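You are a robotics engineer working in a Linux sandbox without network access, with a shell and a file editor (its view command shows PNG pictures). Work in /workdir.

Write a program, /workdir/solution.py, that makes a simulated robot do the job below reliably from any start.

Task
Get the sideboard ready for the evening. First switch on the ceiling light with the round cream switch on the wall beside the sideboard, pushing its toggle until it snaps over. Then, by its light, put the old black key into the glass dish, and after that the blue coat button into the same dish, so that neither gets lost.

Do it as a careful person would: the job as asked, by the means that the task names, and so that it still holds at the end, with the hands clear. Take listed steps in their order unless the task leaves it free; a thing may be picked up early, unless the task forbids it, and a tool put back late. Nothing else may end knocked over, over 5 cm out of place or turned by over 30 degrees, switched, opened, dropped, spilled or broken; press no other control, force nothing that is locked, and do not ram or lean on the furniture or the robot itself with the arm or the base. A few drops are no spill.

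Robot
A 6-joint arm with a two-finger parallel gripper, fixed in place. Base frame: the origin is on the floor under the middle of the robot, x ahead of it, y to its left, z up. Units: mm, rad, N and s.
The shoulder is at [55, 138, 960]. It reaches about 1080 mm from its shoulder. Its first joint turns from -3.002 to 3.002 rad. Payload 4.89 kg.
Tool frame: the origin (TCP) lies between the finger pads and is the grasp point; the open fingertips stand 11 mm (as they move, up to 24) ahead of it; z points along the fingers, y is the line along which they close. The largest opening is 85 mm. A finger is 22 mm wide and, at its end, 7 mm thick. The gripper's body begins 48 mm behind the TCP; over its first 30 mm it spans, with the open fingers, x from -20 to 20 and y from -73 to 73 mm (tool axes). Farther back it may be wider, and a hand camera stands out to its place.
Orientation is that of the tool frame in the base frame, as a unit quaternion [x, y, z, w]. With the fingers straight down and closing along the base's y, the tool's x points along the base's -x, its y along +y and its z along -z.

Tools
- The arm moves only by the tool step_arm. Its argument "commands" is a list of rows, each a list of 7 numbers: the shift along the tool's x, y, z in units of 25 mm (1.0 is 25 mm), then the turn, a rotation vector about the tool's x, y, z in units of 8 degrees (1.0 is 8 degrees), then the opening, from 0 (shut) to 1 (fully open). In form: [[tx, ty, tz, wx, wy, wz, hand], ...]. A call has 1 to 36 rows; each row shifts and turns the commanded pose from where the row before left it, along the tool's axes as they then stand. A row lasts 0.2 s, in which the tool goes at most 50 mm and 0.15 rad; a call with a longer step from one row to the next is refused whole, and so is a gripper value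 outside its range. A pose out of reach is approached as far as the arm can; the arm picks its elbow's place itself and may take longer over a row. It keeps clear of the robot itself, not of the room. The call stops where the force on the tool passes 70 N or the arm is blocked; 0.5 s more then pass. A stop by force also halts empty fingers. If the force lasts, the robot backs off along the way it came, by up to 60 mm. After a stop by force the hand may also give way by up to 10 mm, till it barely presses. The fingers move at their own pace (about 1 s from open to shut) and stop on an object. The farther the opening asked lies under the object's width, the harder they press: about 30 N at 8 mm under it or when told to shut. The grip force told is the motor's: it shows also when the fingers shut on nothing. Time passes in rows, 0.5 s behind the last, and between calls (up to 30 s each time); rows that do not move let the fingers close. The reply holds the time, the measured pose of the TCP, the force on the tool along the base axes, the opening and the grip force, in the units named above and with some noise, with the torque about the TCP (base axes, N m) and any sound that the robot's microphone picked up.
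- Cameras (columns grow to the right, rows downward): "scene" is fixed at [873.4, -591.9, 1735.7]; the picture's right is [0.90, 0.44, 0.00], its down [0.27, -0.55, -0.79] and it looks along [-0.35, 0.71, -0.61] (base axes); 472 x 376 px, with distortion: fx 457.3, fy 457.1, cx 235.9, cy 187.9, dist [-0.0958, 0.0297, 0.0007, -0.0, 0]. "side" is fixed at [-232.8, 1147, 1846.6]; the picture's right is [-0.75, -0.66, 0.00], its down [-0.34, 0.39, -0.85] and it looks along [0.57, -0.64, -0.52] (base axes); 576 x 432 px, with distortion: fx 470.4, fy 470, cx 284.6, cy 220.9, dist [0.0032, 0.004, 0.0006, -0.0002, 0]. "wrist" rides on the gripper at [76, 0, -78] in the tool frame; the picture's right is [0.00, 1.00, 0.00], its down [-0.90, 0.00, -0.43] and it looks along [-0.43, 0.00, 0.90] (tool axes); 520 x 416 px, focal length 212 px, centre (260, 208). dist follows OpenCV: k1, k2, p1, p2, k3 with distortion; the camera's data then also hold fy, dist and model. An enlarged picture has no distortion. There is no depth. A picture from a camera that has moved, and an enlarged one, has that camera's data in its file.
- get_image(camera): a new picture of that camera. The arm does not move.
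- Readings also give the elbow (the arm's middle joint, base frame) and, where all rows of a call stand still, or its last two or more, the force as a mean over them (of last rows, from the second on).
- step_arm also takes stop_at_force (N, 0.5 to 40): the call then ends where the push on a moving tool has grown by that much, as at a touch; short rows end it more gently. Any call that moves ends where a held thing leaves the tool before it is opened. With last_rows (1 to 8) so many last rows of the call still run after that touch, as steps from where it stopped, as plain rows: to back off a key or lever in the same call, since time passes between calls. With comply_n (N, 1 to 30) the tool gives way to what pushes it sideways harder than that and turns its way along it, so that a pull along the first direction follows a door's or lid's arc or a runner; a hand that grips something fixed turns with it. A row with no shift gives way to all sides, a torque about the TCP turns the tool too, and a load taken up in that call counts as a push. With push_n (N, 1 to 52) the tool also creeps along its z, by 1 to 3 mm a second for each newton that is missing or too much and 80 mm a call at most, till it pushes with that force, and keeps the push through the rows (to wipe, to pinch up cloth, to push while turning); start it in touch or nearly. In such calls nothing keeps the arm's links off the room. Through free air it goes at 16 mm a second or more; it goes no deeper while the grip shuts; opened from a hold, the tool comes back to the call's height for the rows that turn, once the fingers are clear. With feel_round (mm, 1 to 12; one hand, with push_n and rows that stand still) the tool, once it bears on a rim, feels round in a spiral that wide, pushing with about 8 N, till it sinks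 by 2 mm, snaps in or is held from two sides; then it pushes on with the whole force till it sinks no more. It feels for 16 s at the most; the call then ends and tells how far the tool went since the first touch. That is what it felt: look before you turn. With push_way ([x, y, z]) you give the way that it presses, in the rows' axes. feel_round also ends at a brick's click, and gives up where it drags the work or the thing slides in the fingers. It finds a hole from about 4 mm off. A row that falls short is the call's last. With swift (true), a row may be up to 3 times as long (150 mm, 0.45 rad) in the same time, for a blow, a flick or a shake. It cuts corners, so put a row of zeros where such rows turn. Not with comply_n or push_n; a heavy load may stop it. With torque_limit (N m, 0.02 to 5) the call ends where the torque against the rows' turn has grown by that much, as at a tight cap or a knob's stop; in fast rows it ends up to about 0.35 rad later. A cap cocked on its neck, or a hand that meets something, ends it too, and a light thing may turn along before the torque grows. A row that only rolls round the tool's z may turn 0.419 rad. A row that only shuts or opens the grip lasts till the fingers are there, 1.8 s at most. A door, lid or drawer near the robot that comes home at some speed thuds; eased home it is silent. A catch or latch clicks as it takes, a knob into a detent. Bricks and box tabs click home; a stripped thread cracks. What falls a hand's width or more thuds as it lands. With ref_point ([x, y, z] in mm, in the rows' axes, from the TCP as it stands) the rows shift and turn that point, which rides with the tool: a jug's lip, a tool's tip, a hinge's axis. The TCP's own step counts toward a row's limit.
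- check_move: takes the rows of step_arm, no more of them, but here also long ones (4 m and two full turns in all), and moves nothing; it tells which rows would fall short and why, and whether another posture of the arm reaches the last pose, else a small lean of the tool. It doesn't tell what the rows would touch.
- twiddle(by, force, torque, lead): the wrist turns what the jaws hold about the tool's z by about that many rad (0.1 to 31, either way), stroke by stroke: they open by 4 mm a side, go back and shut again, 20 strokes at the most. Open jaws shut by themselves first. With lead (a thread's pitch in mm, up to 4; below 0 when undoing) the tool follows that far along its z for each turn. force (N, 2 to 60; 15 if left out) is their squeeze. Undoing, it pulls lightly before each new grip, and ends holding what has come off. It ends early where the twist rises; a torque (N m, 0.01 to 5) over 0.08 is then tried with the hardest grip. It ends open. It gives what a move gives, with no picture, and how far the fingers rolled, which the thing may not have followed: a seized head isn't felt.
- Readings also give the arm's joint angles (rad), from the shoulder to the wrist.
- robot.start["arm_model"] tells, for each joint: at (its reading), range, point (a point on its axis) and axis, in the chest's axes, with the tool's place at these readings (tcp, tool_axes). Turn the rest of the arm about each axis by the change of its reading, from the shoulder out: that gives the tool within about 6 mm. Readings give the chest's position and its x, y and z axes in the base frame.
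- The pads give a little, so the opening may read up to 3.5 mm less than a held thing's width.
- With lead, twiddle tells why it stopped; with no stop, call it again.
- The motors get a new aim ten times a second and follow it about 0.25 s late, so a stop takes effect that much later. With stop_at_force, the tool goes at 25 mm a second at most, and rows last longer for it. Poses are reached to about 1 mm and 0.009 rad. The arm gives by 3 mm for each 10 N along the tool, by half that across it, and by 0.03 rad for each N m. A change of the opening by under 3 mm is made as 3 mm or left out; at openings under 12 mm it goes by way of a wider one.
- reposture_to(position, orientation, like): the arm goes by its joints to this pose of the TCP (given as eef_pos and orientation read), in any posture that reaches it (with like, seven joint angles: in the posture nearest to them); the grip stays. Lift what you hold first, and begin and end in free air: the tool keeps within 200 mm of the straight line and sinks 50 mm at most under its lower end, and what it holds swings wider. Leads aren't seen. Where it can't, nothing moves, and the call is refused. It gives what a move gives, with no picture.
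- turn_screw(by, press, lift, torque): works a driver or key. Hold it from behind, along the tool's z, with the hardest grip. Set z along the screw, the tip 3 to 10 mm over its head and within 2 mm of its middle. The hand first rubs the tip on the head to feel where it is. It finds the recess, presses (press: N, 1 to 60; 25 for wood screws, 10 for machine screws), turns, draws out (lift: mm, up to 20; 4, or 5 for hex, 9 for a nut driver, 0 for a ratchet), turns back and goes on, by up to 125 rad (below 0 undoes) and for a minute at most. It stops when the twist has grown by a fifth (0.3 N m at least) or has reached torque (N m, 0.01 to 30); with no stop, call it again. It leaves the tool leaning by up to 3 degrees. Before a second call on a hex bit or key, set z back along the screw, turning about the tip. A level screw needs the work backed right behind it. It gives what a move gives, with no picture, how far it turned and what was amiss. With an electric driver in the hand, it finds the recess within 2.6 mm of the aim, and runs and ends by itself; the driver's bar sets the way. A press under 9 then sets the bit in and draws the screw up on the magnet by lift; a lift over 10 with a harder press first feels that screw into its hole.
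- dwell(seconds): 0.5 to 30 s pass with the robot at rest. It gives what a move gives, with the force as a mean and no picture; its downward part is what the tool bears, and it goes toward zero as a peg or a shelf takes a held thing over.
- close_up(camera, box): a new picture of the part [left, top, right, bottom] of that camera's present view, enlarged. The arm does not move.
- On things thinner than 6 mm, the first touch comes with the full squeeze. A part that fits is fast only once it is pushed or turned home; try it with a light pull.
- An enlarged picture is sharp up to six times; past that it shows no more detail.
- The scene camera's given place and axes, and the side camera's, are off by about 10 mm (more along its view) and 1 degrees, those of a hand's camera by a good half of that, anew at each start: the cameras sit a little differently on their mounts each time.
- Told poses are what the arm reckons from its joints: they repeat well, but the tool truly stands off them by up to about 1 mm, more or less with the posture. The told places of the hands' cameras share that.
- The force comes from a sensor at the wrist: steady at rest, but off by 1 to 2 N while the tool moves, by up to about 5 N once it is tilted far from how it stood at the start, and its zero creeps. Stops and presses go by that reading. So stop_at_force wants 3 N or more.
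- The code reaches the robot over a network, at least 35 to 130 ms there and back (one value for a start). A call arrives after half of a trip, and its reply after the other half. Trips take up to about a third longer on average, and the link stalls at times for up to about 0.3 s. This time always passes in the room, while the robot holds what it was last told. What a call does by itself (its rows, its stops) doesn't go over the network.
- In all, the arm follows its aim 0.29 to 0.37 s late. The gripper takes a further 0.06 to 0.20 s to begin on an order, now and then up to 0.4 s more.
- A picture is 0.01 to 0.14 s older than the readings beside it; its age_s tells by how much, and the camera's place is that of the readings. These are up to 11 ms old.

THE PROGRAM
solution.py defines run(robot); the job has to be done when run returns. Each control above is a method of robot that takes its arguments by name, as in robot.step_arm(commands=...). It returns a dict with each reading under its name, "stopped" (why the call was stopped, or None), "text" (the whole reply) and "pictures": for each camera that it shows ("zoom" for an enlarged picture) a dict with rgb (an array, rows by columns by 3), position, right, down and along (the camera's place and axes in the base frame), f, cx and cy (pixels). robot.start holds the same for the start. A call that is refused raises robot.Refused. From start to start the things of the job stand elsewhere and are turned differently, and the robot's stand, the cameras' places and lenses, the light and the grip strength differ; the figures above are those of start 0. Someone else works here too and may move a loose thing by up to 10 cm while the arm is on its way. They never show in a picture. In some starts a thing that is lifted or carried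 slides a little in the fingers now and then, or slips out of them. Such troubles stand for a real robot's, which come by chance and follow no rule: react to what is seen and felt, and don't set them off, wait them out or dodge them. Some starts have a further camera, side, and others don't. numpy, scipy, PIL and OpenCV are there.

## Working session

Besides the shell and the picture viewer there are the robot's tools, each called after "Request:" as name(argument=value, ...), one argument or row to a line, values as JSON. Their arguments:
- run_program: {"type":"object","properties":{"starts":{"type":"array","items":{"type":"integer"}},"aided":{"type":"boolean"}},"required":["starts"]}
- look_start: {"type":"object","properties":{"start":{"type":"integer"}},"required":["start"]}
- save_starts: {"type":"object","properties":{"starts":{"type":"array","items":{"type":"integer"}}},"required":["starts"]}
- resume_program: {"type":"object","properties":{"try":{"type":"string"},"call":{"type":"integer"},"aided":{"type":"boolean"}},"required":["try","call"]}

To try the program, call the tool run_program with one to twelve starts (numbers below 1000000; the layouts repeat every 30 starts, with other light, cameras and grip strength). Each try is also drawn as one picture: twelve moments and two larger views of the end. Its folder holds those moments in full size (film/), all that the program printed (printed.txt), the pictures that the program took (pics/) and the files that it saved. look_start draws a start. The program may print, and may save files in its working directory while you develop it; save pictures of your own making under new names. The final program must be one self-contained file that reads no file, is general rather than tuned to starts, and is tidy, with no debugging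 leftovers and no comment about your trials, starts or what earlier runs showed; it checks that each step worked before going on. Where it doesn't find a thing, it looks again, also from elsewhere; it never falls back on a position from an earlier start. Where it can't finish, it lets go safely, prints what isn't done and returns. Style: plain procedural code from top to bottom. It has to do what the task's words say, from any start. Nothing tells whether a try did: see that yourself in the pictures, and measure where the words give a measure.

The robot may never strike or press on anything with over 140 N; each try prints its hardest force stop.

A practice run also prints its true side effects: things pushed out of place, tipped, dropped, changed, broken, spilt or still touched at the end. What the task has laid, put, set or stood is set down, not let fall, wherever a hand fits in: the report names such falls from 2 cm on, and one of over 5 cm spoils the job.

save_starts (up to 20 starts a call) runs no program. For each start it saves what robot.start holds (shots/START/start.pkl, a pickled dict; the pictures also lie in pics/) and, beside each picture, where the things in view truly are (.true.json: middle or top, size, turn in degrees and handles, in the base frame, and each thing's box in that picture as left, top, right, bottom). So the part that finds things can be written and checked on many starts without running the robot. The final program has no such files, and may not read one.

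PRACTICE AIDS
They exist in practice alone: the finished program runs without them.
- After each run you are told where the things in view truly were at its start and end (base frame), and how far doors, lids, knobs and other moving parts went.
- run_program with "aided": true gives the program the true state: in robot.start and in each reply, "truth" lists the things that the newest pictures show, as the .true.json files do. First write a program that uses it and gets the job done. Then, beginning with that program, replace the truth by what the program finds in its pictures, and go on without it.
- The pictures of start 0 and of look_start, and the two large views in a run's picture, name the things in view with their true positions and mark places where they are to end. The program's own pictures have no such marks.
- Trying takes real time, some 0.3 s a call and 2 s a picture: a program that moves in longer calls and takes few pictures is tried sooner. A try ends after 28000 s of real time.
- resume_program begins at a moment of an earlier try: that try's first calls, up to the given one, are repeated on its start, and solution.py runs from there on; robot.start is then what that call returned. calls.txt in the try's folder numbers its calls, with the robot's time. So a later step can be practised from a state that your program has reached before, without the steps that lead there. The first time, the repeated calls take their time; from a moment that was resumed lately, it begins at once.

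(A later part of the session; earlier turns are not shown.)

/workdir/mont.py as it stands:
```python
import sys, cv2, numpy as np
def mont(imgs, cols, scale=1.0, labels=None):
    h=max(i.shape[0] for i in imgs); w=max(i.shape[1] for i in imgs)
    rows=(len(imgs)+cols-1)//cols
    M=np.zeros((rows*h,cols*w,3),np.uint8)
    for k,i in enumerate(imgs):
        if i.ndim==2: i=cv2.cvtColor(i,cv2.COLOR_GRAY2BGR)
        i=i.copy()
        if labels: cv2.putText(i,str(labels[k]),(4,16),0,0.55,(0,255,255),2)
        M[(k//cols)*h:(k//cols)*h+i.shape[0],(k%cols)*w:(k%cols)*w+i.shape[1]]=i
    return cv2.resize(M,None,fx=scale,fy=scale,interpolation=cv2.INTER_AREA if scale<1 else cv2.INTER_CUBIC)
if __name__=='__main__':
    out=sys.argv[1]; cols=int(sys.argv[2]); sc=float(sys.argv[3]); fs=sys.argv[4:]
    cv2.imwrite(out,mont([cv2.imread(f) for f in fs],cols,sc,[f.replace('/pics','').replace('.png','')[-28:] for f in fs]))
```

View /workdir/v/a.png

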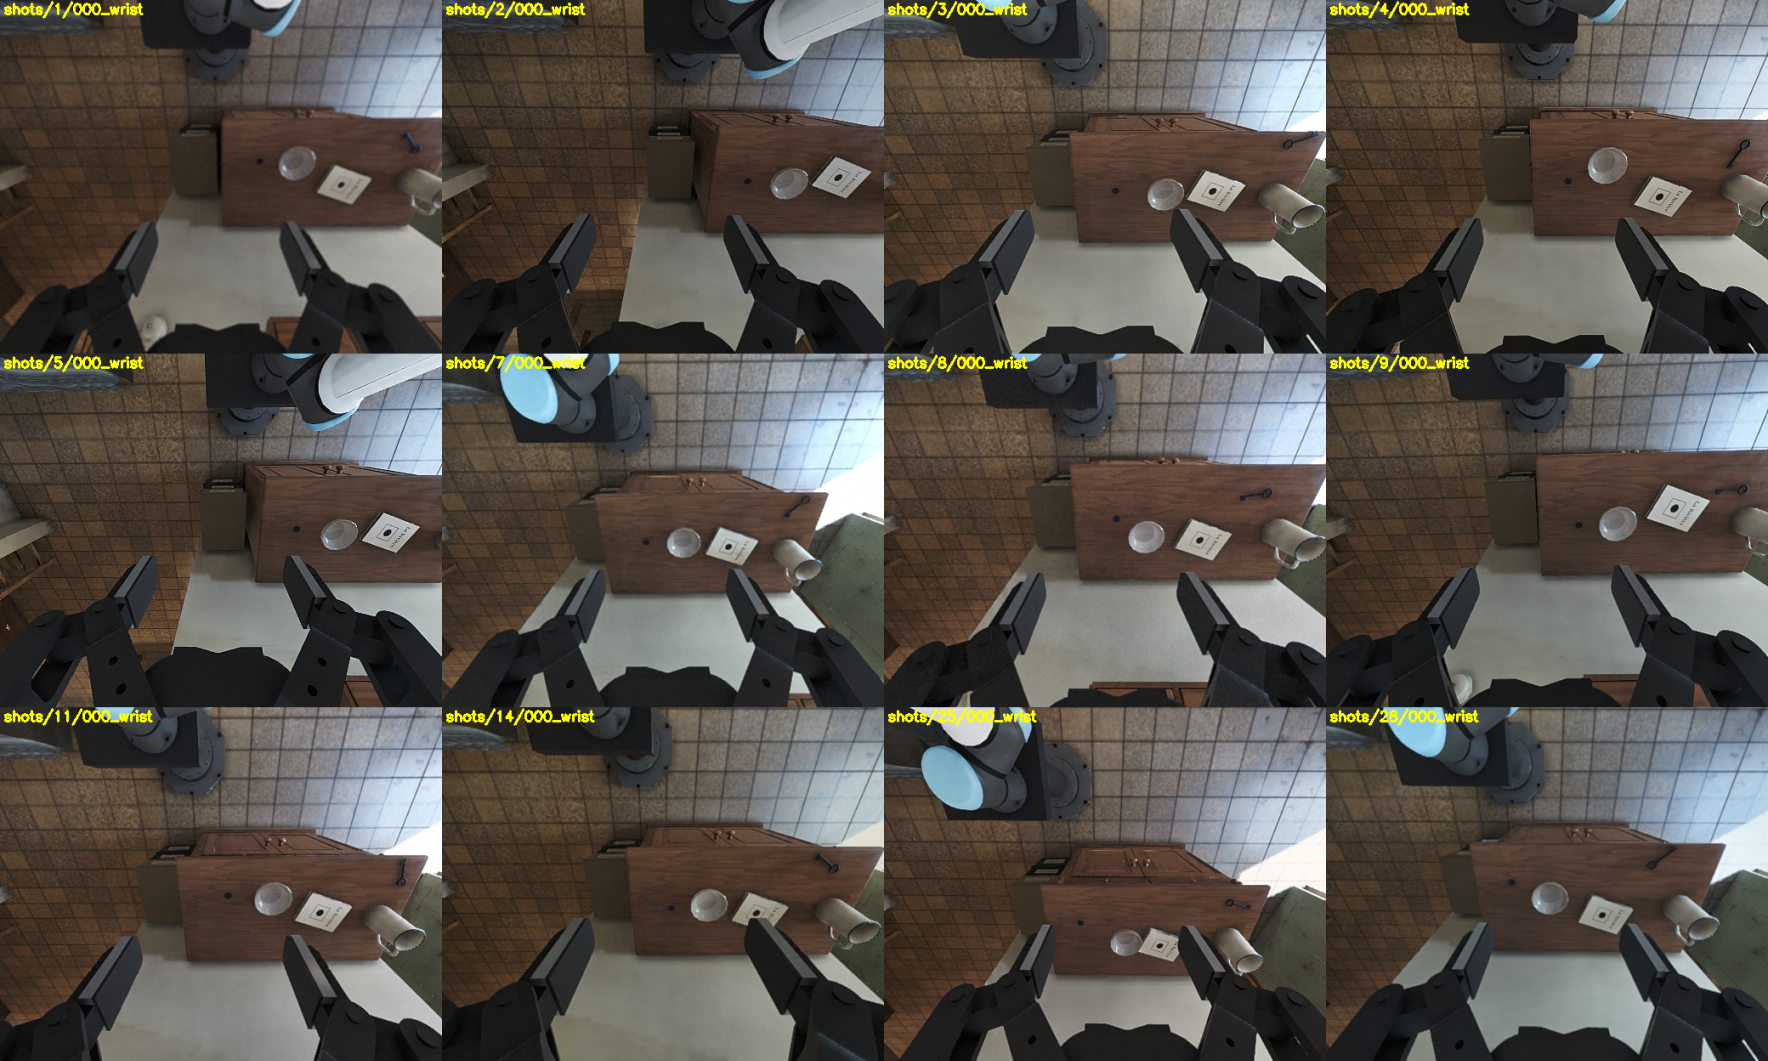

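View /workdir/v/b.png

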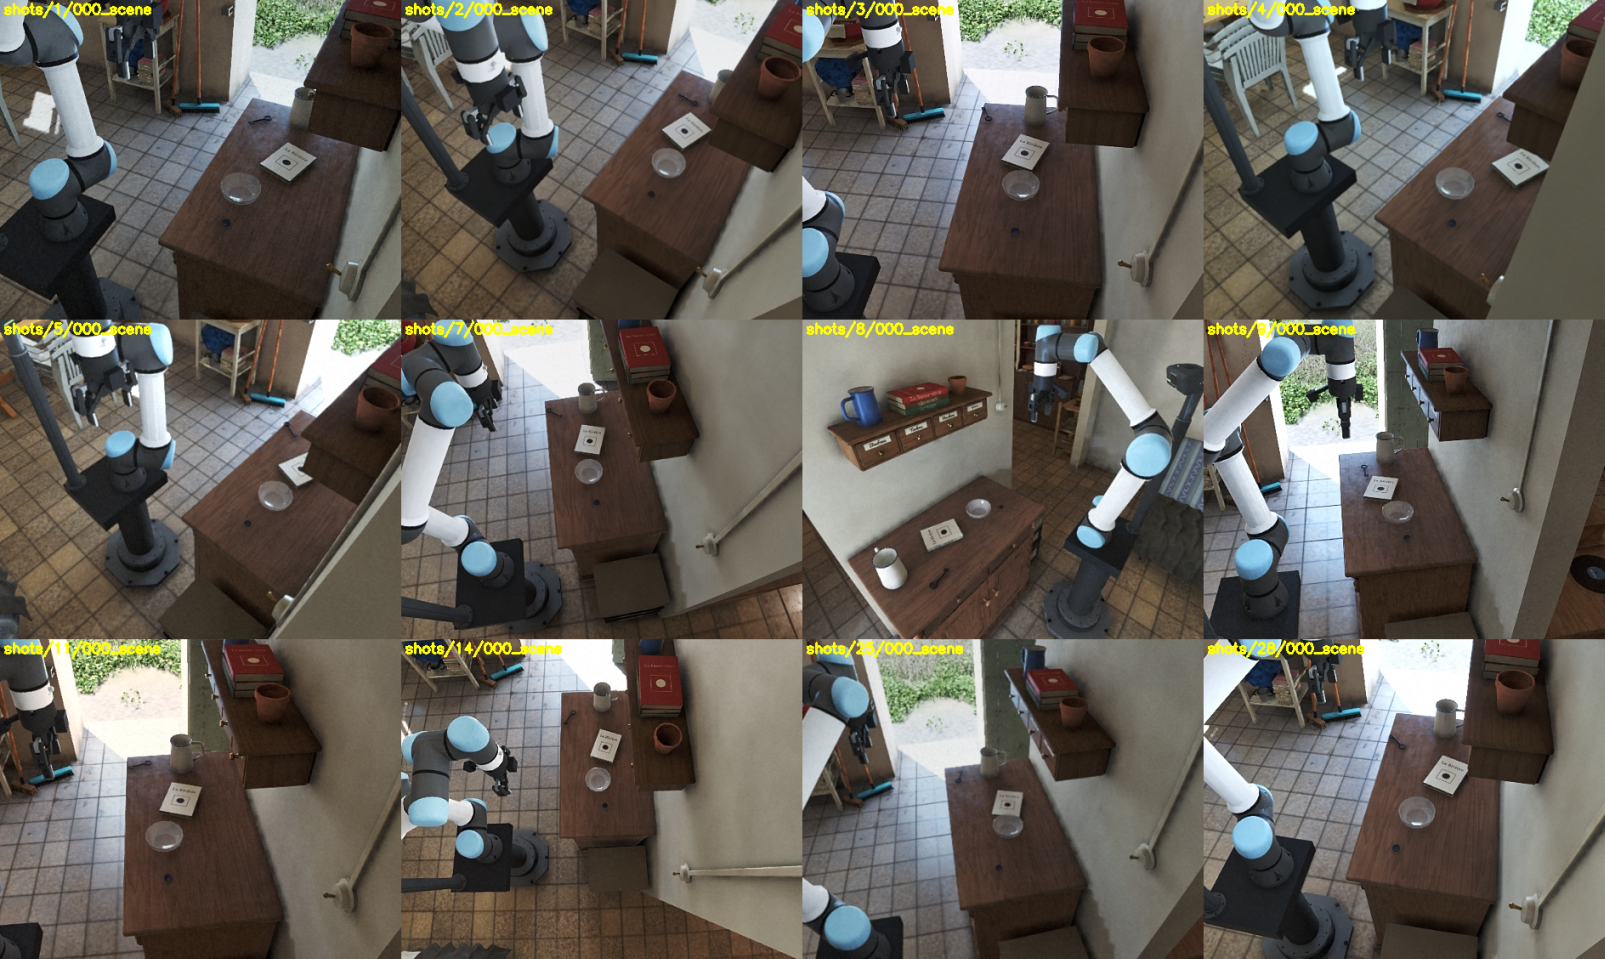

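```bash
cd /workdir; cat > summ2.py <<'E'
import pickle, json, glob, numpy as np
from scipy.spatial.transform import Rotation as Rot
np.set_printoptions(precision=3,suppress=True,linewidth=200)
for n in range(40):
    s=pickle.load(open(f'shots/{n}/start.pkl','rb'))
    T={}
    for f in glob.glob(f'shots/{n}/pics/*.true.json'):
        for t in json.load(open(f))['things']:
            T.setdefault(t['name'],t)
    R=Rot.from_quat(s['orientation']).as_matrix(); p=np.array(s['eef_pos']); w=s['pictures']['wrist']
    sw=np.array(T['kitchen light switch']['pivot'])
    rel=lambda k: (np.array(T[k]['centre'])-sw)[:2]
    print(n, (R.T@(w['position']-p)).round(0), R.T@w['along'], (R.T@w['right']), w['f'], 'dist' in w, sw[:2], rel('old key'), rel('glass dish'), rel('coat button'), np.round(s['joint angles'],1))
E
python3 summ2.py
```

```text
0 [ 76.   0. -78.] [-0.43   0.     0.903] [-0.001  1.    -0.001] 212.1 False [ 901. -200.] [-380.  890.] [-259.  503.] [-321.  345.] [ 0.  -0.2  0.   1.1  0.8  1.6  0. ]
1 [ 76.   1. -79.] [-0.43   0.     0.903] [ 0.  1. -0.] 212.1 False [ 851. -150.] [-379.  889.] [-309.  463.] [-306.  333.] [-0.3 -0.2  0.   0.9  0.8  1.6 -0.3]
2 [ 77.   1. -79.] [-0.431 -0.     0.902] [-0.002  1.    -0.001] 212.1 False [ 851. -150.] [-346.  864.] [-258.  472.] [-252.  330.] [-0.9 -0.2  0.   1.   0.8  1.6 -0.9]
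3 [ 76.   0. -78.] [-0.429 -0.002  0.903] [-0.001  1.     0.001] 212.1 False [ 851. -100.] [-439.  959.] [-248.  525.] [-248.  346.] [ 0.2 -0.2  0.   1.2  0.9  1.6  0.2]
4 [ 77.  -1. -79.] [-0.43  -0.001  0.903] [-0.     1.     0.001] 212.1 False [ 851. -200.] [-353.  900.] [-321.  444.] [-248.  320.] [-0.3 -0.3  0.   1.2  0.9  1.6 -0.3]
5 [ 76.   0. -79.] [-0.432  0.003  0.902] [ 0.001  1.    -0.003] 212.1 False [ 851. -200.] [-421.  874.] [-251.  484.] [-262.  331.] [-0.9 -0.2  0.   0.9  0.8  1.6 -0.9]
6 [ 77.   0. -79.] [-0.431 -0.001  0.902] [0.001 1.    0.001] 212.1 False [ 851. -150.] [-376.  905.] [-306.  479.] [-287.  327.] [-0.8 -0.3  0.   1.2  0.9  1.6 -0.8]
7 [ 77.   1. -79.] [-0.431 -0.001  0.902] [-0.002  1.     0.001] 212.1 False [ 801. -150.] [-417.  941.] [-280.  521.] [-267.  370.] [ 0.6 -0.1  0.   0.9  0.8  1.6  0.6]
8 [ 77.   1. -79.] [-0.431 -0.001  0.902] [-0.     1.     0.001] 212.1 False [ 801. -150.] [-367.  829.] [-215.  455.] [-276.  346.] [ 0.1 -0.2  0.   1.   0.8  1.6  0.1]
9 [ 78.   0. -79.] [-0.431 -0.     0.902] [-0.     1.     0.001] 212.1 False [ 801. -150.] [-342.  852.] [-235.  468.] [-219.  337.] [-0.2 -0.2  0.   1.1  0.8  1.6 -0.2]
10 [ 77.  -0. -79.] [-0.43  -0.001  0.903] [-0.001  1.     0.   ] 212.1 False [ 851. -150.] [-342.  907.] [-281.  573.] [-313.  327.] [-0.4 -0.3  0.   1.2  0.9  1.6 -0.4]
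11 [ 77.  -0. -79.] [-0.431 -0.001  0.902] [-0.002  1.     0.001] 212.1 False [ 901. -150.] [-407.  977.] [-322.  526.] [-320.  369.] [ 0.2 -0.2  0.   1.2  0.9  1.6  0.2]
12 [ 76.  -0. -79.] [-0.43   0.     0.903] [-0.001  1.    -0.   ] 212.1 False [ 851. -150.] [-428.  859.] [-271.  497.] [-259.  385.] [-1.  -0.2  0.   1.   0.8  1.6 -1. ]
13 [ 78.  -0. -79.] [-0.429  0.     0.903] [-0.001  1.    -0.   ] 212.1 False [ 851. -200.] [-355.  904.] [-278.  479.] [-256.  356.] [-0.4 -0.2  0.   1.   0.8  1.6 -0.4]
14 [ 78.  -0. -79.] [-0.432 -0.001  0.902] [-0.     1.     0.001] 212.1 False [ 901. -150.] [-414.  872.] [-263.  476.] [-232.  345.] [ 0.1 -0.2  0.   1.2  0.9  1.6  0.1]
15 [ 76.  -0. -79.] [-0.429  0.     0.903] [-0.002  1.    -0.001] 212.1 False [ 851. -150.] [-355.  943.] [-281.  569.] [-219.  373.] [ 0.5 -0.1  0.   0.9  0.8  1.6  0.5]
16 [ 77.   0. -79.] [-0.431 -0.     0.902] [0.001 1.    0.001] 212.1 False [ 851. -100.] [-363.  936.] [-319.  490.] [-218.  316.] [-0.4 -0.3  0.   1.2  0.9  1.6 -0.4]
17 [ 78.   0. -79.] [-0.43   0.002  0.903] [ 0.003  1.    -0.001] 212.1 False [ 851. -150.] [-432.  868.] [-291.  461.] [-278.  337.] [ 0.  -0.3  0.   1.2  0.9  1.6  0. ]
18 [ 77.  -0. -79.] [-0.43   0.     0.903] [ 0.001  1.    -0.   ] 212.1 False [ 851. -150.] [-357.  947.] [-265.  521.] [-213.  334.] [-0.6 -0.3  0.   1.2  0.9  1.6 -0.6]
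19 [ 76.  -0. -79.] [-0.43  -0.001  0.903] [-0.001  1.     0.   ] 212.1 False [ 851. -150.] [-415.  877.] [-217.  495.] [-263.  339.] [ 0.5 -0.2  0.   1.1  0.9  1.6  0.5]
20 [ 78.   0. -79.] [-0.429  0.001  0.903] [ 0.002  1.    -0.   ] 212.1 False [ 851. -200.] [-437.  828.] [-260.  463.] [-219.  324.] [ 0.4 -0.2  0.   1.1  0.9  1.6  0.4]
21 [ 77.  -1. -79.] [-0.43   0.001  0.903] [ 0.001  1.    -0.001] 212.1 False [ 801. -100.] [-338.  913.] [-281.  488.] [-297.  366.] [-0.4 -0.2  0.   1.1  0.8  1.6 -0.4]
22 [ 77.  -0. -79.] [-0.428  0.001  0.904] [ 0.001  1.    -0.   ] 212.1 False [ 901. -150.] [-401.  933.] [-231.  524.] [-229.  324.] [-1.  -0.2  0.   1.   0.8  1.6 -1. ]
23 [ 77.   1. -79.] [-0.43   0.001  0.903] [-0.002  1.    -0.002] 212.1 False [ 901. -200.] [-345.  932.] [-281.  490.] [-259.  378.] [ 0.5 -0.2  0.   1.1  0.9  1.6  0.5]
24 [ 77.   1. -79.] [-0.429  0.001  0.903] [-0.     1.    -0.001] 212.1 False [ 851. -200.] [-385.  931.] [-281.  556.] [-256.  357.] [-0.9 -0.2  0.   1.   0.8  1.6 -0.9]
25 [ 77.  -1. -79.] [-0.429  0.001  0.903] [0.001 1.    0.   ] 212.1 False [ 851. -100.] [-387.  946.] [-219.  520.] [-295.  331.] [ 0.9 -0.2  0.   1.1  0.9  1.6  0.9]
26 [ 77.   0. -79.] [-0.43  -0.001  0.903] [-0.001  1.     0.   ] 212.1 False [ 851. -100.] [-406.  972.] [-271.  515.] [-215.  358.] [-0.3 -0.3  0.   1.2  0.9  1.6 -0.3]
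27 [ 77.  -0. -79.] [-0.43   0.001  0.903] [ 0.     1.    -0.001] 212.1 False [ 801. -150.] [-413.  902.] [-256.  469.] [-289.  322.] [ 0.4 -0.2  0.   1.2  0.9  1.6  0.4]
28 [ 78.   0. -79.] [-0.431  0.002  0.902] [ 0.002  1.    -0.001] 212.1 False [ 801. -200.] [-418.  844.] [-273.  463.] [-322.  323.] [ 0.5 -0.2  0.   1.1  0.9  1.6  0.5]
29 [ 77.  -0. -79.] [-0.431  0.     0.902] [-0.     1.    -0.001] 212.1 False [ 801. -100.] [-419.  893.] [-281.  492.] [-299.  363.] [ 0.7 -0.2  0.   1.1  0.9  1.6  0.7]
30 [ 76.  -0. -79.] [-0.431 -0.     0.902] [0. 1. 0.] 212.1 False [ 901. -200.] [-380.  890.] [-259.  503.] [-321.  345.] [-0.8 -0.2  0.   1.   0.8  1.6 -0.8]
31 [ 77.  -0. -79.] [-0.431 -0.     0.903] [-0.  1.  0.] 212.1 False [ 851. -150.] [-379.  889.] [-309.  463.] [-306.  333.] [-0.8 -0.3  0.   1.2  0.9  1.6 -0.8]
32 [ 77.  -1. -79.] [-0.429 -0.001  0.903] [0.001 1.    0.001] 212.1 False [ 851. -150.] [-346.  864.] [-258.  472.] [-252.  330.] [-0.2 -0.3  0.   1.2  0.9  1.6 -0.2]
33 [ 75.   0. -76.] [-0.433  0.001  0.901] [ 0.     1.    -0.001] 212.1 False [ 851. -100.] [-439.  959.] [-248.  525.] [-248.  346.] [ 0.4 -0.2  0.   1.1  0.9  1.6  0.4]
34 [ 76.   0. -79.] [-0.43   0.     0.903] [-0.001  1.    -0.   ] 212.1 False [ 851. -200.] [-353.  900.] [-321.  444.] [-248.  320.] [ 0.7 -0.1  0.   0.9  0.8  1.6  0.7]
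35 [ 77.   0. -79.] [-0.431  0.     0.902] [-0.  1. -0.] 212.1 False [ 851. -200.] [-421.  874.] [-251.  484.] [-262.  331.] [-0.9 -0.2  0.   1.2  0.9  1.6 -0.9]
36 [ 76.   0. -79.] [-0.432  0.001  0.902] [ 0.002  1.    -0.   ] 212.1 False [ 851. -150.] [-376.  904.] [-306.  479.] [-287.  327.] [-0.2 -0.3  0.   1.2  0.9  1.6 -0.1]
37 [ 77.   0. -79.] [-0.429 -0.001  0.903] [0.001 1.    0.001] 212.1 False [ 801. -150.] [-417.  941.] [-280.  521.] [-267.  370.] [ 0.5 -0.2  0.   1.1  0.9  1.6  0.5]
38 [ 77.   0. -79.] [-0.43  -0.     0.903] [-0.001  1.    -0.   ] 212.1 False [ 801. -150.] [-367.  830.] [-215.  455.] [-276.  346.] [ 0.6 -0.2  0.   1.1  0.9  1.6  0.6]
39 [ 77.  -0. -79.] [-0.431 -0.002  0.902] [-0.001  1.     0.001] 212.1 False [ 801. -150.] [-342.  853.] [-235.  468.] [-219.  337.] [ 0.8 -0.2  0.   1.1  0.9  1.6  0.8]
```

```bash
cd /workdir; cat > solution.py <<'E'
import numpy as np, pickle
from scipy.spatial.transform import Rotation as Rot
np.set_printoptions(precision=3,suppress=True,linewidth=200)
DOWN=np.diag([-1.,1,-1])
S={}
def pose(r): return np.array(r['eef_pos']), Rot.from_quat(r['orientation']).as_matrix()
def rows_to(p,R,p1,R1,hand,step=45,turn=0.14):
    rv=Rot.from_matrix(R.T@R1).as_rotvec()
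    n=int(max(1,np.ceil(np.linalg.norm(p1-p)/step),np.ceil(np.linalg.norm(rv)/turn)))
    rows=[]
    for i in range(n):
        Ri=R@Rot.from_rotvec(rv*i/n).as_matrix()
        rows.append([*(Ri.T@(p1-p)/n/25),*(np.degrees(rv)/n/8),hand])
    return [[float(v) for v in r] for r in rows]
def go(robot,p1,R1,hand,**kw):
    p,R=pose(S['r'])
    st=kw.pop('step',45)
    rows=rows_to(p,R,np.array(p1,float),R1,hand,st)
    r=robot.step_arm(commands=rows,**kw); S['r']=r
    p,R=pose(r)
    print('go',np.array(p1),'->',p,'rot err',Rot.from_matrix(R.T@R1).magnitude().round(4),r['stopped'],'F',r['contact_force'],'w',r['grip_width'],'q',r['joint angles'],'pics',list(r.get('pictures',{})),'t',r['time'])
    return r
def run(robot):
    S['r']=robot.start
    T={t['name']:t for t in robot.start['truth']}
    print(T)
    piv=np.array(T['kitchen light switch']['pivot'])
    R=Rot.from_euler('y',-90,degrees=True).as_matrix()@DOWN
    print(R)
    p,_=pose(robot.start)
    R1=Rot.from_euler('y',-65,degrees=True).as_matrix()@DOWN
    r=go(robot,[500,-100,1300],R1,1.0)
    print(r['text'])
    r=robot.get_image(camera='wrist')
    print(r['text'], r.keys())
    r=go(robot,piv+[-150,0,50],R1,1.0)
    r=robot.get_image(camera='wrist')
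    r=robot.close_up(camera='wrist',box=[200,100,320,260])
    print(r['text'], {k:(v if k!='rgb' else v.shape) for k,v in r['pictures']['zoom'].items()})
    r=go(robot,piv+[-80,0,30],R1,0.0)
    r=robot.get_image(camera='wrist')
    r=robot.close_up(camera='wrist',box=[200,140,320,260])
    r=robot.get_image(camera='scene')
    r=robot.close_up(camera='scene',box=[335,280,425,360])
E
```

```text
(no output)
```

Request:
run_program(
  starts=[0],
  aided=true,
)

```text
start 0: the program crashed; ended at 3 s after 1 calls; force stops 0; side effects: none; picture: runs/003_start0/film.png
truly, at the start (base frame, mm): kitchen light switch middle [884.0, -200.0, 1257.0], turned to 0.0 degrees (shut 0.0, open 48.0); old key middle [521.0, 690.0, 854.0], turned -97.0 degrees; glass dish middle [642.0, 303.0, 870.0], turned -77.0 degrees; coat button middle [580.0, 145.0, 852.0], turned 131.0 degrees
truly, at the end (base frame, mm): kitchen light switch middle [884.0, -200.0, 1257.0], turned to 0.0 degrees (shut 0.0, open 48.0); old key middle [521.0, 690.0, 854.0], turned -97.0 degrees; glass dish middle [642.0, 303.0, 870.0], turned -77.0 degrees; coat button middle [580.0, 145.0, 852.0], turned 131.0 degrees; Graines drawer middle [820.0, 155.0, 1341.0], slid to 0.0 (shut 0.0, open 107.0)
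truly, parts that move: kitchen light switch turns from 0 (shut) to 48 (open) degrees: 0 at the start, 0 to 0 on the way, 0 at the end; Graines drawer slides from 0 (shut) to 107 (open) mm: 0 at the start, 0 to 0 on the way, 0 at the end
{'kitchen light switch': {'name': 'kitchen light switch', 'centre': [884.0, -200.0, 1257.0], 'handles': [[881.0, -200.0, 1259.0]], 'moves': 'turns', 'axis': [0.0, -1.0, 0.0], 'pivot': [901.0, -200.0, 1250.0], 'now': 0.0, 'shut_open': [0.0, 48.0]}, 'old key': {'name': 'old key', 'centre': [521.0, 690.0, 854.0], 'size': [107.0, 32.0, 9.0], 'yaw': -97.0, 'tilt': 0, 'foot_top_z': [850.0, 859.0]}, 'glass dish': {'name': 'glass dish', 'centre': [642.0, 303.0, 870.0], 'size': [132.0, 129.0, 41.0], 'yaw': -77.0, 'tilt': 0, 'foot_top_z': [850.0, 891.0]}, 'coat button': {'name': 'coat button', 'centre': [580.0, 145.0, 852.0], 'size': [28.0, 28.0, 5.0], 'yaw': 131.0, 'tilt': 0, 'foot_top_z': [850.0, 855.0]}}
[[-0.  0.  1.]
 [ 0.  1.  0.]
 [-1.  0. -0.]]
Traceback (most recent call last):
  File "solution.py", line 32, in run
    r=go(robot,[500,-100,1300],R1,1.0)
  File "solution.py", line 21, in go
    print('go',np.array(p1),'->',p,'rot err',Rot.from_matrix(R.T@R1).magnitude().round(4),r['stopped'],'F',r['contact_force'],'w',r['grip_width'],'q',r['joint angles'],'pics',list(r.get('pictures',{})),'t',r['time'])
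                                             ^^^^^^^^^^^^^^^^^^^^^^^^^^^^^^^^^^^^^^^^^
AttributeError: 'float' object has no attribute 'round'
```

```bash
cd /workdir; sed -i 's/Rot.from_matrix(R.T@R1).magnitude().round(4)/round(Rot.from_matrix(R.T@R1).magnitude(),4)/' solution.py
```

```text
(no output)
```

Request:
run_program(
  starts=[0],
  aided=true,
)

```text
start 0: the program ran to its end; ended at 7 s after 10 calls; force stops 0; side effects: none; picture: runs/004_start0/film.png
truly, at the start (base frame, mm): kitchen light switch middle [884.0, -200.0, 1257.0], turned to 0.0 degrees (shut 0.0, open 48.0); old key middle [521.0, 690.0, 854.0], turned -97.0 degrees; glass dish middle [642.0, 303.0, 870.0], turned -77.0 degrees; coat button middle [580.0, 145.0, 852.0], turned 131.0 degrees
truly, at the end (base frame, mm): kitchen light switch middle [884.0, -200.0, 1257.0], turned to 0.0 degrees (shut 0.0, open 48.0); old key middle [521.0, 690.0, 854.0], turned -97.0 degrees; glass dish middle [642.0, 303.0, 870.0], turned -77.0 degrees; coat button middle [580.0, 145.0, 852.0], turned 131.0 degrees; Graines drawer middle [820.0, 155.0, 1341.0], slid to 0.0 (shut 0.0, open 107.0); clay pot middle [840.0, 180.0, 1457.0], turned -90.0 degrees
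truly, parts that move: kitchen light switch turns from 0 (shut) to 48 (open) degrees: 0 at the start, 0 to 0 on the way, 0 at the end; Graines drawer slides from 0 (shut) to 107 (open) mm: 0 at the start, 0 to 0 on the way, 0 at the end
{'kitchen light switch': {'name': 'kitchen light switch', 'centre': [884.0, -200.0, 1257.0], 'handles': [[881.0, -200.0, 1259.0]], 'moves': 'turns', 'axis': [0.0, -1.0, 0.0], 'pivot': [901.0, -200.0, 1250.0], 'now': 0.0, 'shut_open': [0.0, 48.0]}, 'old key': {'name': 'old key', 'centre': [521.0, 690.0, 854.0], 'size': [107.0, 32.0, 9.0], 'yaw': -97.0, 'tilt': 0, 'foot_top_z': [850.0, 859.0]}, 'glass dish': {'name': 'glass dish', 'centre': [642.0, 303.0, 870.0], 'size': [132.0, 129.0, 41.0], 'yaw': -77.0, 'tilt': 0, 'foot_top_z': [850.0, 891.0]}, 'coat button': {'name': 'coat button', 'centre': [580.0, 145.0, 852.0], 'size': [28.0, 28.0, 5.0], 'yaw': 131.0, 'tilt': 0, 'foot_top_z': [850.0, 855.0]}}
[[-0.  0.  1.]
 [ 0.  1.  0.]
 [-1.  0. -0.]]
go [ 500 -100 1300] -> [ 499.9 -100.  1299.6] rot err 0.0028 None F [0.3, 0.6, -1.1] w 85.1 q [-1.014, -0.646, 0.0, 2.145, 2.344, 0.691, -0.6] pics [] t 2.5
time: 2.5
eef_pos: [499.9, -100.0, 1299.6]
orientation: [-0.001, 0.843, 0.001, 0.537]
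contact_force: [0.3, 0.6, -1.1]
torque: [-0.03, -0.03, 0.02]
grip_width: 85.1
grip_force: 0.0
joint angles: [-1.014, -0.646, 0.0, 2.145, 2.344, 0.691, -0.6]
elbow: [-68.8, 221.0, 1299.0]
joints allow a turn about the tool's z of: [3.665, -2.443]
chest position: [0.2, -0.0, 960.1]
chest axes: [[1.0, -0.0001, -0.0001], [0.0001, 1.0, 0.0001], [0.0001, -0.0001, 1.0]]
taken dict_keys(['stopped', 'text', 'taken', 'truth', 'pictures'])
go [ 751. -200. 1300.] -> [ 751.  -200.1 1300.3] rot err 0.0023 None F [0.4, 0.1, -0.9] w 85.1 q [-0.665, 0.133, 0.0, 1.602, 2.77, 0.979, -0.321] pics [] t 4.7
2.60 times; it has an f, cx and cy of its own {'position': array([ 647.7, -199.3, 1263.6]), 'right': array([ 0.004,  1.   , -0.001]), 'down': array([-0.009,  0.001,  1.   ]), 'along': array([ 1.   , -0.004,  0.009]), 'f': 551.6, 'cx': 260.0, 'cy': 280.8, 'age_s': 0.079, 'rgb': (416, 520, 3)}
go [ 821. -200. 1280.] -> [ 820.9 -200.  1279.5] rot err 0.0053 None F [1.0, 0.5, -0.2] w 0.0 q [-0.59, 0.304, 0.0, 1.449, 2.81, 1.04, -0.272] pics [] t 6.7
```

```bash
cd /workdir; ls -R runs/004_start0 | head -60; cat runs/004_start0/calls.txt | cut -c1-200; python3 mont.py v/a.png 3 1.0 $(ls runs/004_start0/pics/*.png | grep -v 000_)
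```

```text
runs/004_start0:
calls.txt
film
film.png
pics
printed.txt
solution.py

runs/004_start0/film:
00_0s.png
01_0s.png
02_7s.png
03_7s.png
04_7s.png
05_7s.png
06_7s.png
07_7s.png
08_7s.png
09_7s.png
10_7s.png
11_7s.png

runs/004_start0/pics:
000_scene.json
000_scene.png
000_side.json
000_side.png
000_wrist.json
000_wrist.png
002_wrist.json
002_wrist.png
004_wrist.json
004_wrist.png
005_zoom.json
005_zoom.png
008_wrist.json
008_wrist.png
009_zoom.json
009_zoom.png
010_scene.json
010_scene.png
011_zoom.json
011_zoom.png
1 2.5 s step_arm
2 2.6 s get_image
3 4.7 s step_arm
4 4.8 s get_image
5 4.9 s close_up
6 6.7 s step_arm
7 6.8 s get_image
8 6.9 s close_up
9 7.0 s get_image
10 7.1 s close_up
```

View /workdir/v/a.png

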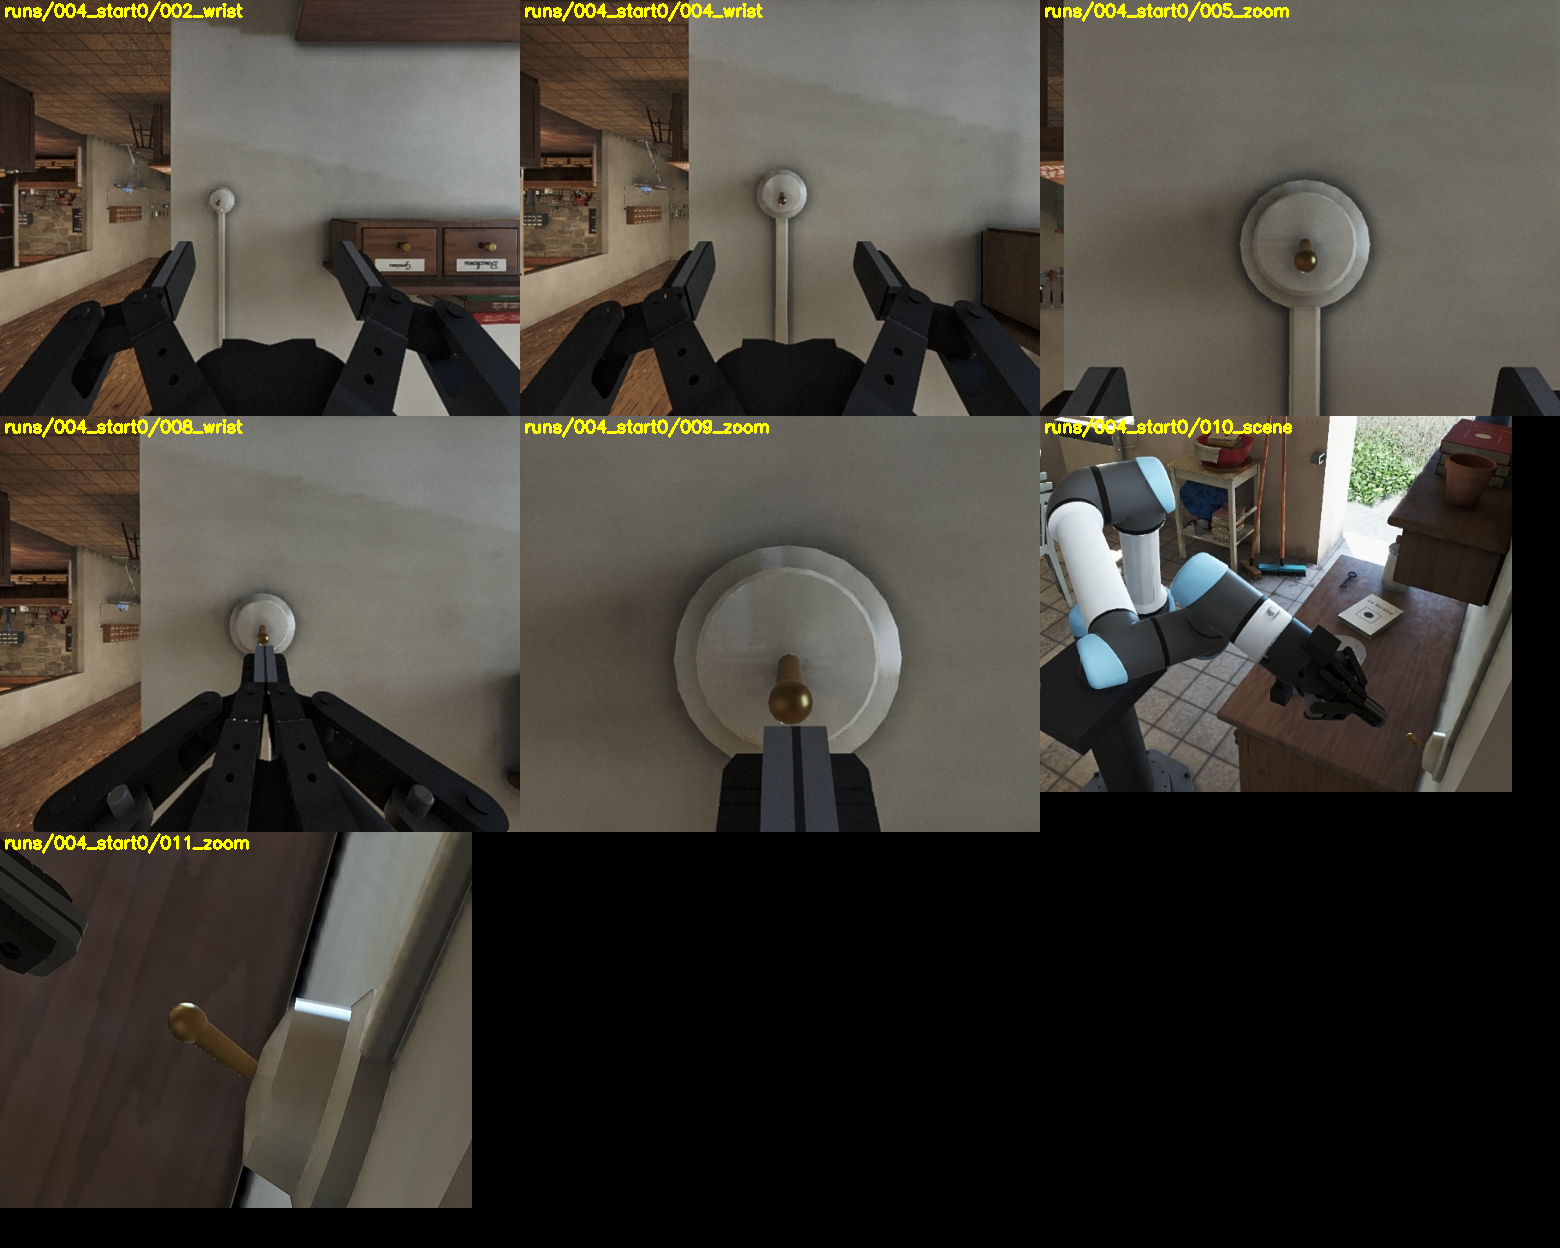

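```bash
cd /workdir; python3 - <<'E'
s=open('solution.py').read()
open('explib.txt','w').write(s[:s.index('def run(')])
E
cat explib.txt > solution.py; cat >> solution.py <<'E'
def yawR(a): return Rot.from_euler('z',a,degrees=True).as_matrix()@DOWN
def run(robot):
    S['r']=robot.start
    T={t['name']:t for t in robot.start['truth']}
    piv=np.array(T['kitchen light switch']['pivot'])
    R1=Rot.from_euler('y',-80,degrees=True).as_matrix()@DOWN
    z=R1[:,2]
    r=go(robot,[500,-100,1300],R1,0.0)
    robot.get_image(camera='wrist')
    tip=piv+[-40,0,40]
    r=go(robot,tip-24*z,R1,0.0)
    robot.get_image(camera='wrist')
    tip=piv+[-14,0,40]
    r=go(robot,tip-24*z,R1,0.0,stop_at_force=5)
    for k in range(14):
        tip=tip+[0,0,-3]
        r=go(robot,tip-24*z,R1,0.0,stop_at_force=12)
        print([l for l in r['text'].split('\n') if 'sound' in l or 'heard' in l], [t['now'] for t in r.get('truth',[]) if 'switch' in t['name']], [k for k in r if k not in robot.start])
        if r['stopped']: break
    print(r['text'])
    r=go(robot,tip+[-60,0,10]-24*z,R1,0.0)
    robot.get_image(camera='wrist')
    r=go(robot,[500,-100,1300],R1,0.0)
    robot.get_image(camera='wrist')
    r=go(robot,[480,200,1250],DOWN,1.0)
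    robot.get_image(camera='wrist')
    robot.get_image(camera='scene')
    r=go(robot,[520,450,1150],DOWN,1.0)
    robot.get_image(camera='wrist')
    for n in ['old key','glass dish','coat button']:
        c=np.array(T[n]['centre'])
        r=go(robot,[c[0],c[1],1080],DOWN,1.0)
        r=go(robot,[c[0],c[1],960],DOWN,1.0)
        robot.get_image(camera='wrist')
        robot.close_up(camera='wrist',box=[160,120,360,280])
        r=go(robot,[c[0],c[1],1080],DOWN,1.0)
    robot.close_up(camera='side',box=[220,245,300,305])
    robot.close_up(camera='scene',box=[265,205,345,269])
E
```

```text
(no output)
```

Request:
run_program(
  starts=[0],
  aided=true,
)

```text
start 0: the program ran to its end; ended at 46 s after 44 calls; force stops 0; side effects: none; picture: runs/005_start0/film.png
truly, at the start (base frame, mm): kitchen light switch middle [884.0, -200.0, 1257.0], turned to 0.0 degrees (shut 0.0, open 48.0); old key middle [521.0, 690.0, 854.0], turned -97.0 degrees; glass dish middle [642.0, 303.0, 870.0], turned -77.0 degrees; coat button middle [580.0, 145.0, 852.0], turned 131.0 degrees
truly, at the end (base frame, mm): kitchen light switch middle [884.0, -200.0, 1243.0], turned to 48.0 degrees (shut 0.0, open 48.0); old key middle [521.0, 690.0, 854.0], turned -97.0 degrees; glass dish middle [642.0, 303.0, 870.0], turned -77.0 degrees; coat button middle [580.0, 145.0, 852.0], turned 131.0 degrees; Graines drawer middle [820.0, 155.0, 1341.0], slid to 0.0 (shut 0.0, open 107.0); right sideboard drawer middle [629.0, 232.0, 721.0], slid to 0.0 (shut 0.0, open 274.0); Bouchons drawer middle [820.0, 305.0, 1341.0], slid to 0.0 (shut 0.0, open 107.0)
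truly, parts that move: kitchen light switch turns from 0 (shut) to 48 (open) degrees: 0 at the start, 0 to 48 on the way, 48 at the end; Graines drawer slides from 0 (shut) to 107 (open) mm: 0 at the start, 0 to 0 on the way, 0 at the end; Bouchons drawer slides from 0 (shut) to 107 (open) mm: 0 at the start, 0 to 0 on the way, 0 at the end; Timbres drawer slides from 0 (shut) to 107 (open) mm: 0 at the start, 0 to 0 on the way, 0 at the end; Boutons drawer slides from 0 (shut) to 107 (open) mm: 0 at the start, 0 to 0 on the way, 0 at the end; left sideboard drawer slides from 0 (shut) to 274 (open) mm: 0 at the start, 0 to 0 on the way, 0 at the end; right sideboard drawer slides from 0 (shut) to 274 (open) mm: 0 at the start, 0 to 0 on the way, 0 at the end
1]
grip_width: 0.0
grip_force: 23.9
joint angles: [-0.567, 0.478, 0.0, 1.445, 3.299, 1.012, -0.108]
elbow: [229.0, -98.9, 1337.2]
joints allow a turn about the tool's z of: [3.142, -2.967]
chest position: [0.0, 0.1, 960.1]
chest axes: [[1.0, 0.0, 0.0001], [0.0, 1.0, 0.0], [-0.0001, 0.0, 1.0]]
stopped in row 1: the force on the tool changed by as much as was asked; the commanded pose now lies on the row's line, as far along as the tool got
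go [ 803.365 -200.    1265.168] -> [ 805.5 -199.7 1264.5] rot err 0.0111 None F [1.1, 1.0, -0.8] w 0.0 q [-0.623, 0.346, 0.0, 1.614, 3.304, 0.958, -0.126] pics [] t 20.6
go [ 500 -100 1300] -> [ 499.7  -98.2 1299.9] rot err 0.0063 None F [1.0, 1.1, -1.1] w 0.0 q [-1.093, -0.613, 0.0, 2.335, 2.934, 0.513, -0.321] pics [] t 23.3
go [ 480  200 1250] -> [ 478.4  199.2 1250.7] rot err 0.0028 None F [0.0, 0.3, 0.0] w 84.7 q [0.152, -0.079, 0.0, 1.368, 1.292, 1.573, 0.152] pics [] t 26.3
go [ 520  450 1150] -> [ 519.3  451.1 1151.6] rot err 0.002 None F [-0.7, 0.0, 0.1] w 84.7 q [0.567, 0.333, 0.0, 1.157, 1.491, 1.573, 0.567] pics [] t 28.7
go [ 521.  690. 1080.] -> [ 521.8  689.3 1081.6] rot err 0.0045 None F [-0.2, 0.0, -0.3] w 84.7 q [0.817, 0.937, 0.0, 0.344, 1.283, 1.567, 0.817] pics [] t 31.6
go [521. 690. 960.] -> [520.2 690.8 960.5] rot err 0.0045 None F [-0.1, 0.0, 0.4] w 85.1 q [0.82, 0.881, 0.0, 0.763, 1.644, 1.567, 0.82] pics [] t 33.8
go [ 521.  690. 1080.] -> [ 519.9  689.8 1079.6] rot err 0.0063 None F [-0.3, 0.5, -0.5] w 85.1 q [0.822, 0.932, 0.0, 0.36, 1.293, 1.576, 0.822] pics [] t 35.4
go [ 642.  303. 1080.] -> [ 643.2  302.8 1079.6] rot err 0.0 None F [-0.7, 0.4, 0.1] w 85.1 q [0.274, 0.368, 0.0, 1.292, 1.66, 1.571, 0.272] pics [] t 38.1
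go [642. 303. 960.] -> [641.9 303.3 959.7] rot err 0.0045 None F [0.1, 0.1, 0.1] w 84.7 q [0.276, 0.433, 0.0, 1.513, 1.944, 1.573, 0.276] pics [] t 39.4
go [ 642.  303. 1080.] -> [ 642.2  302.7 1080.7] rot err 0.0028 None F [-0.5, 0.0, -0.5] w 85.1 q [0.274, 0.367, 0.0, 1.292, 1.656, 1.569, 0.272] pics [] t 41.0
go [ 580.  145. 1080.] -> [ 580.   145.2 1079.8] rot err 0.0049 None F [-0.9, 0.3, 0.2] w 85.1 q [0.021, 0.084, 0.0, 1.646, 1.731, 1.567, 0.019] pics [] t 42.5
go [580. 145. 960.] -> [580.4 145.1 959.5] rot err 0.0028 None F [0.0, 0.3, 0.1] w 84.7 q [0.021, 0.175, 0.0, 1.864, 2.039, 1.573, 0.021] pics [] t 43.8
go [ 580.  145. 1080.] -> [ 579.   144.5 1080.4] rot err 0.0035 None F [-0.2, 0.0, -0.3] w 85.1 q [0.021, 0.08, 0.0, 1.648, 1.73, 1.573, 0.019] pics [] t 45.3
```

```bash
cd /workdir; sed -n 2,50p runs/005_start0/printed.txt | cut -c1-210 | sed 's/ q \[.*pics/ /' ; python3 mont.py v/a.png 4 0.9 $(ls runs/005_start0/pics/*.png | grep -v 000_)
```

```text
go [ 837.365 -200.    1294.168] -> [ 838.1 -200.  1293.7] rot err 0.0051 None F [1.1, 0.9, -0.3] w 0.0  [] t 5.2
go [ 863.365 -200.    1294.168] -> [ 862.7 -199.9 1294.2] rot err 0.0045 None F [0.6, 0.7, -0.8] w 0.0  [] t 7.0
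go [ 863.365 -200.    1291.168] -> [ 863.9 -200.7 1291.3] rot err 0.0026 None F [0.6, 1.1, -0.4] w 0.0  [] t 7.9
[] [0.0] ["joints allow a turn about the tool's z of"]
go [ 863.365 -200.    1288.168] -> [ 863.5 -199.5 1288. ] rot err 0.0026 None F [0.8, 1.0, -0.1] w 0.0  [] t 8.8
[] [0.0] ["joints allow a turn about the tool's z of"]
go [ 863.365 -200.    1285.168] -> [ 862.7 -200.  1285.1] rot err 0.0033 None F [1.2, 1.1, -0.7] w 0.0  [] t 9.8
[] [0.0] ["joints allow a turn about the tool's z of"]
go [ 863.365 -200.    1282.168] -> [ 864.2 -200.1 1282.2] rot err 0.0081 None F [1.0, 0.9, -0.6] w 0.0  [] t 10.7
[] [0.0] ["joints allow a turn about the tool's z of"]
go [ 863.365 -200.    1279.168] -> [ 862.9 -199.5 1279.3] rot err 0.0102 None F [1.0, 0.8, -1.0] w 0.0  [] t 11.6
[] [0.0] ["joints allow a turn about the tool's z of"]
go [ 863.365 -200.    1276.168] -> [ 863.  -200.6 1276.5] rot err 0.0043 None F [0.7, 1.5, 0.8] w 0.0  [] t 12.5
[] [6.4] ["joints allow a turn about the tool's z of"]
go [ 863.365 -200.    1273.168] -> [ 863.4 -200.5 1272.9] rot err 0.0113 None F [1.5, 0.7, -0.2] w 0.0  [] t 13.5
[] [15.1] ["joints allow a turn about the tool's z of"]
go [ 863.365 -200.    1270.168] -> [ 863.8 -198.9 1269.8] rot err 0.0079 None F [0.8, 1.1, -0.4] w 0.0  [] t 14.4
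[] [21.4] ["joints allow a turn about the tool's z of"]
go [ 863.365 -200.    1267.168] -> [ 863.3 -200.7 1267.5] rot err 0.0043 None F [1.1, 0.7, -0.7] w 0.0  [] t 15.3
['heard: click'] [27.9] ["joints allow a turn about the tool's z of", 'heard']
go [ 863.365 -200.    1264.168] -> [ 862.7 -199.8 1264.1] rot err 0.0043 None F [0.6, 1.1, -0.8] w 0.0  [] t 16.3
[] [47.9] ["joints allow a turn about the tool's z of"]
go [ 863.365 -200.    1261.168] -> [ 863.7 -199.9 1261.8] rot err 0.0069 None F [0.5, 0.8, 0.8] w 0.0  [] t 17.2
[] [48.0] ["joints allow a turn about the tool's z of"]
go [ 863.365 -200.    1258.168] -> [ 863.2 -199.8 1261.2] rot err 0.0137 None F [1.0, -0.1, 6.6] w 0.0  [] t 18.1
[] [48.0] ["joints allow a turn about the tool's z of"]
go [ 863.365 -200.    1255.168] -> [ 862.2 -199.9 1260.8] rot err 0.0093 stopped in row 1: the force on the tool changed by as much as was asked; the commanded pose now lies on the row's line, as far along as t
[] [48.0] ["joints allow a turn about the tool's z of", 'stopped in row 1']
time: 19.4
eef_pos: [862.2, -199.9, 1260.8]
orientation: [-0.001, 0.763, -0.001, 0.646]
contact_force: [0.3, 0.1, 0.1]
torque: [-0.01, 0.09, 0.1]
grip_width: 0.0
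grip_force: 23.9
joint angles: [-0.567, 0.478, 0.0, 1.445, 3.299, 1.012, -0.108]
elbow: [229.0, -98.9, 1337.2]
joints allow a turn about the tool's z of: [3.142, -2.967]
chest position: [0.0, 0.1, 960.1]
chest axes: [[1.0, 0.0, 0.0001], [0.0, 1.0, 0.0], [-0.0001, 0.0, 1.0]]
stopped in row 1: the force on the tool changed by as much as was asked; the commanded pose now lies on the row's line, as far along as the tool got
go [ 803.365 -200.    1265.168] -> [ 805.5 -199.7 1264.5] rot err 0.0111 None F [1.1, 1.0, -0.8] w 0.0  [] t 20.6
go [ 500 -100 1300] -> [ 499.7  -98.2 1299.9] rot err 0.0063 None F [1.0, 1.1, -1.1] w 0.0  [] t 23.3
go [ 480  200 1250] -> [ 478.4  199.2 1250.7] rot err 0.0028 None F [0.0, 0.3, 0.0] w 84.7  [] t 26.3
go [ 520  450 1150] -> [ 519.3  451.1 1151.6] rot err 0.002 None F [-0.7, 0.0, 0.1] w 84.7  [] t 28.7
go [ 521.  690. 1080.] -> [ 521.8  689.3 1081.6] rot err 0.0045 None F [-0.2, 0.0, -0.3] w 84.7  [] t 31.6
go [521. 690. 960.] -> [520.2 690.8 960.5] rot err 0.0045 None F [-0.1, 0.0, 0.4] w 85.1  [] t 33.8
go [ 521.  690. 1080.] -> [ 519.9  689.8 1079.6] rot err 0.0063 None F [-0.3, 0.5, -0.5] w 85.1  [] t 35.4
go [ 642.  303. 1080.] -> [ 643.2  302.8 1079.6] rot err 0.0 None F [-0.7, 0.4, 0.1] w 85.1  [] t 38.1
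```

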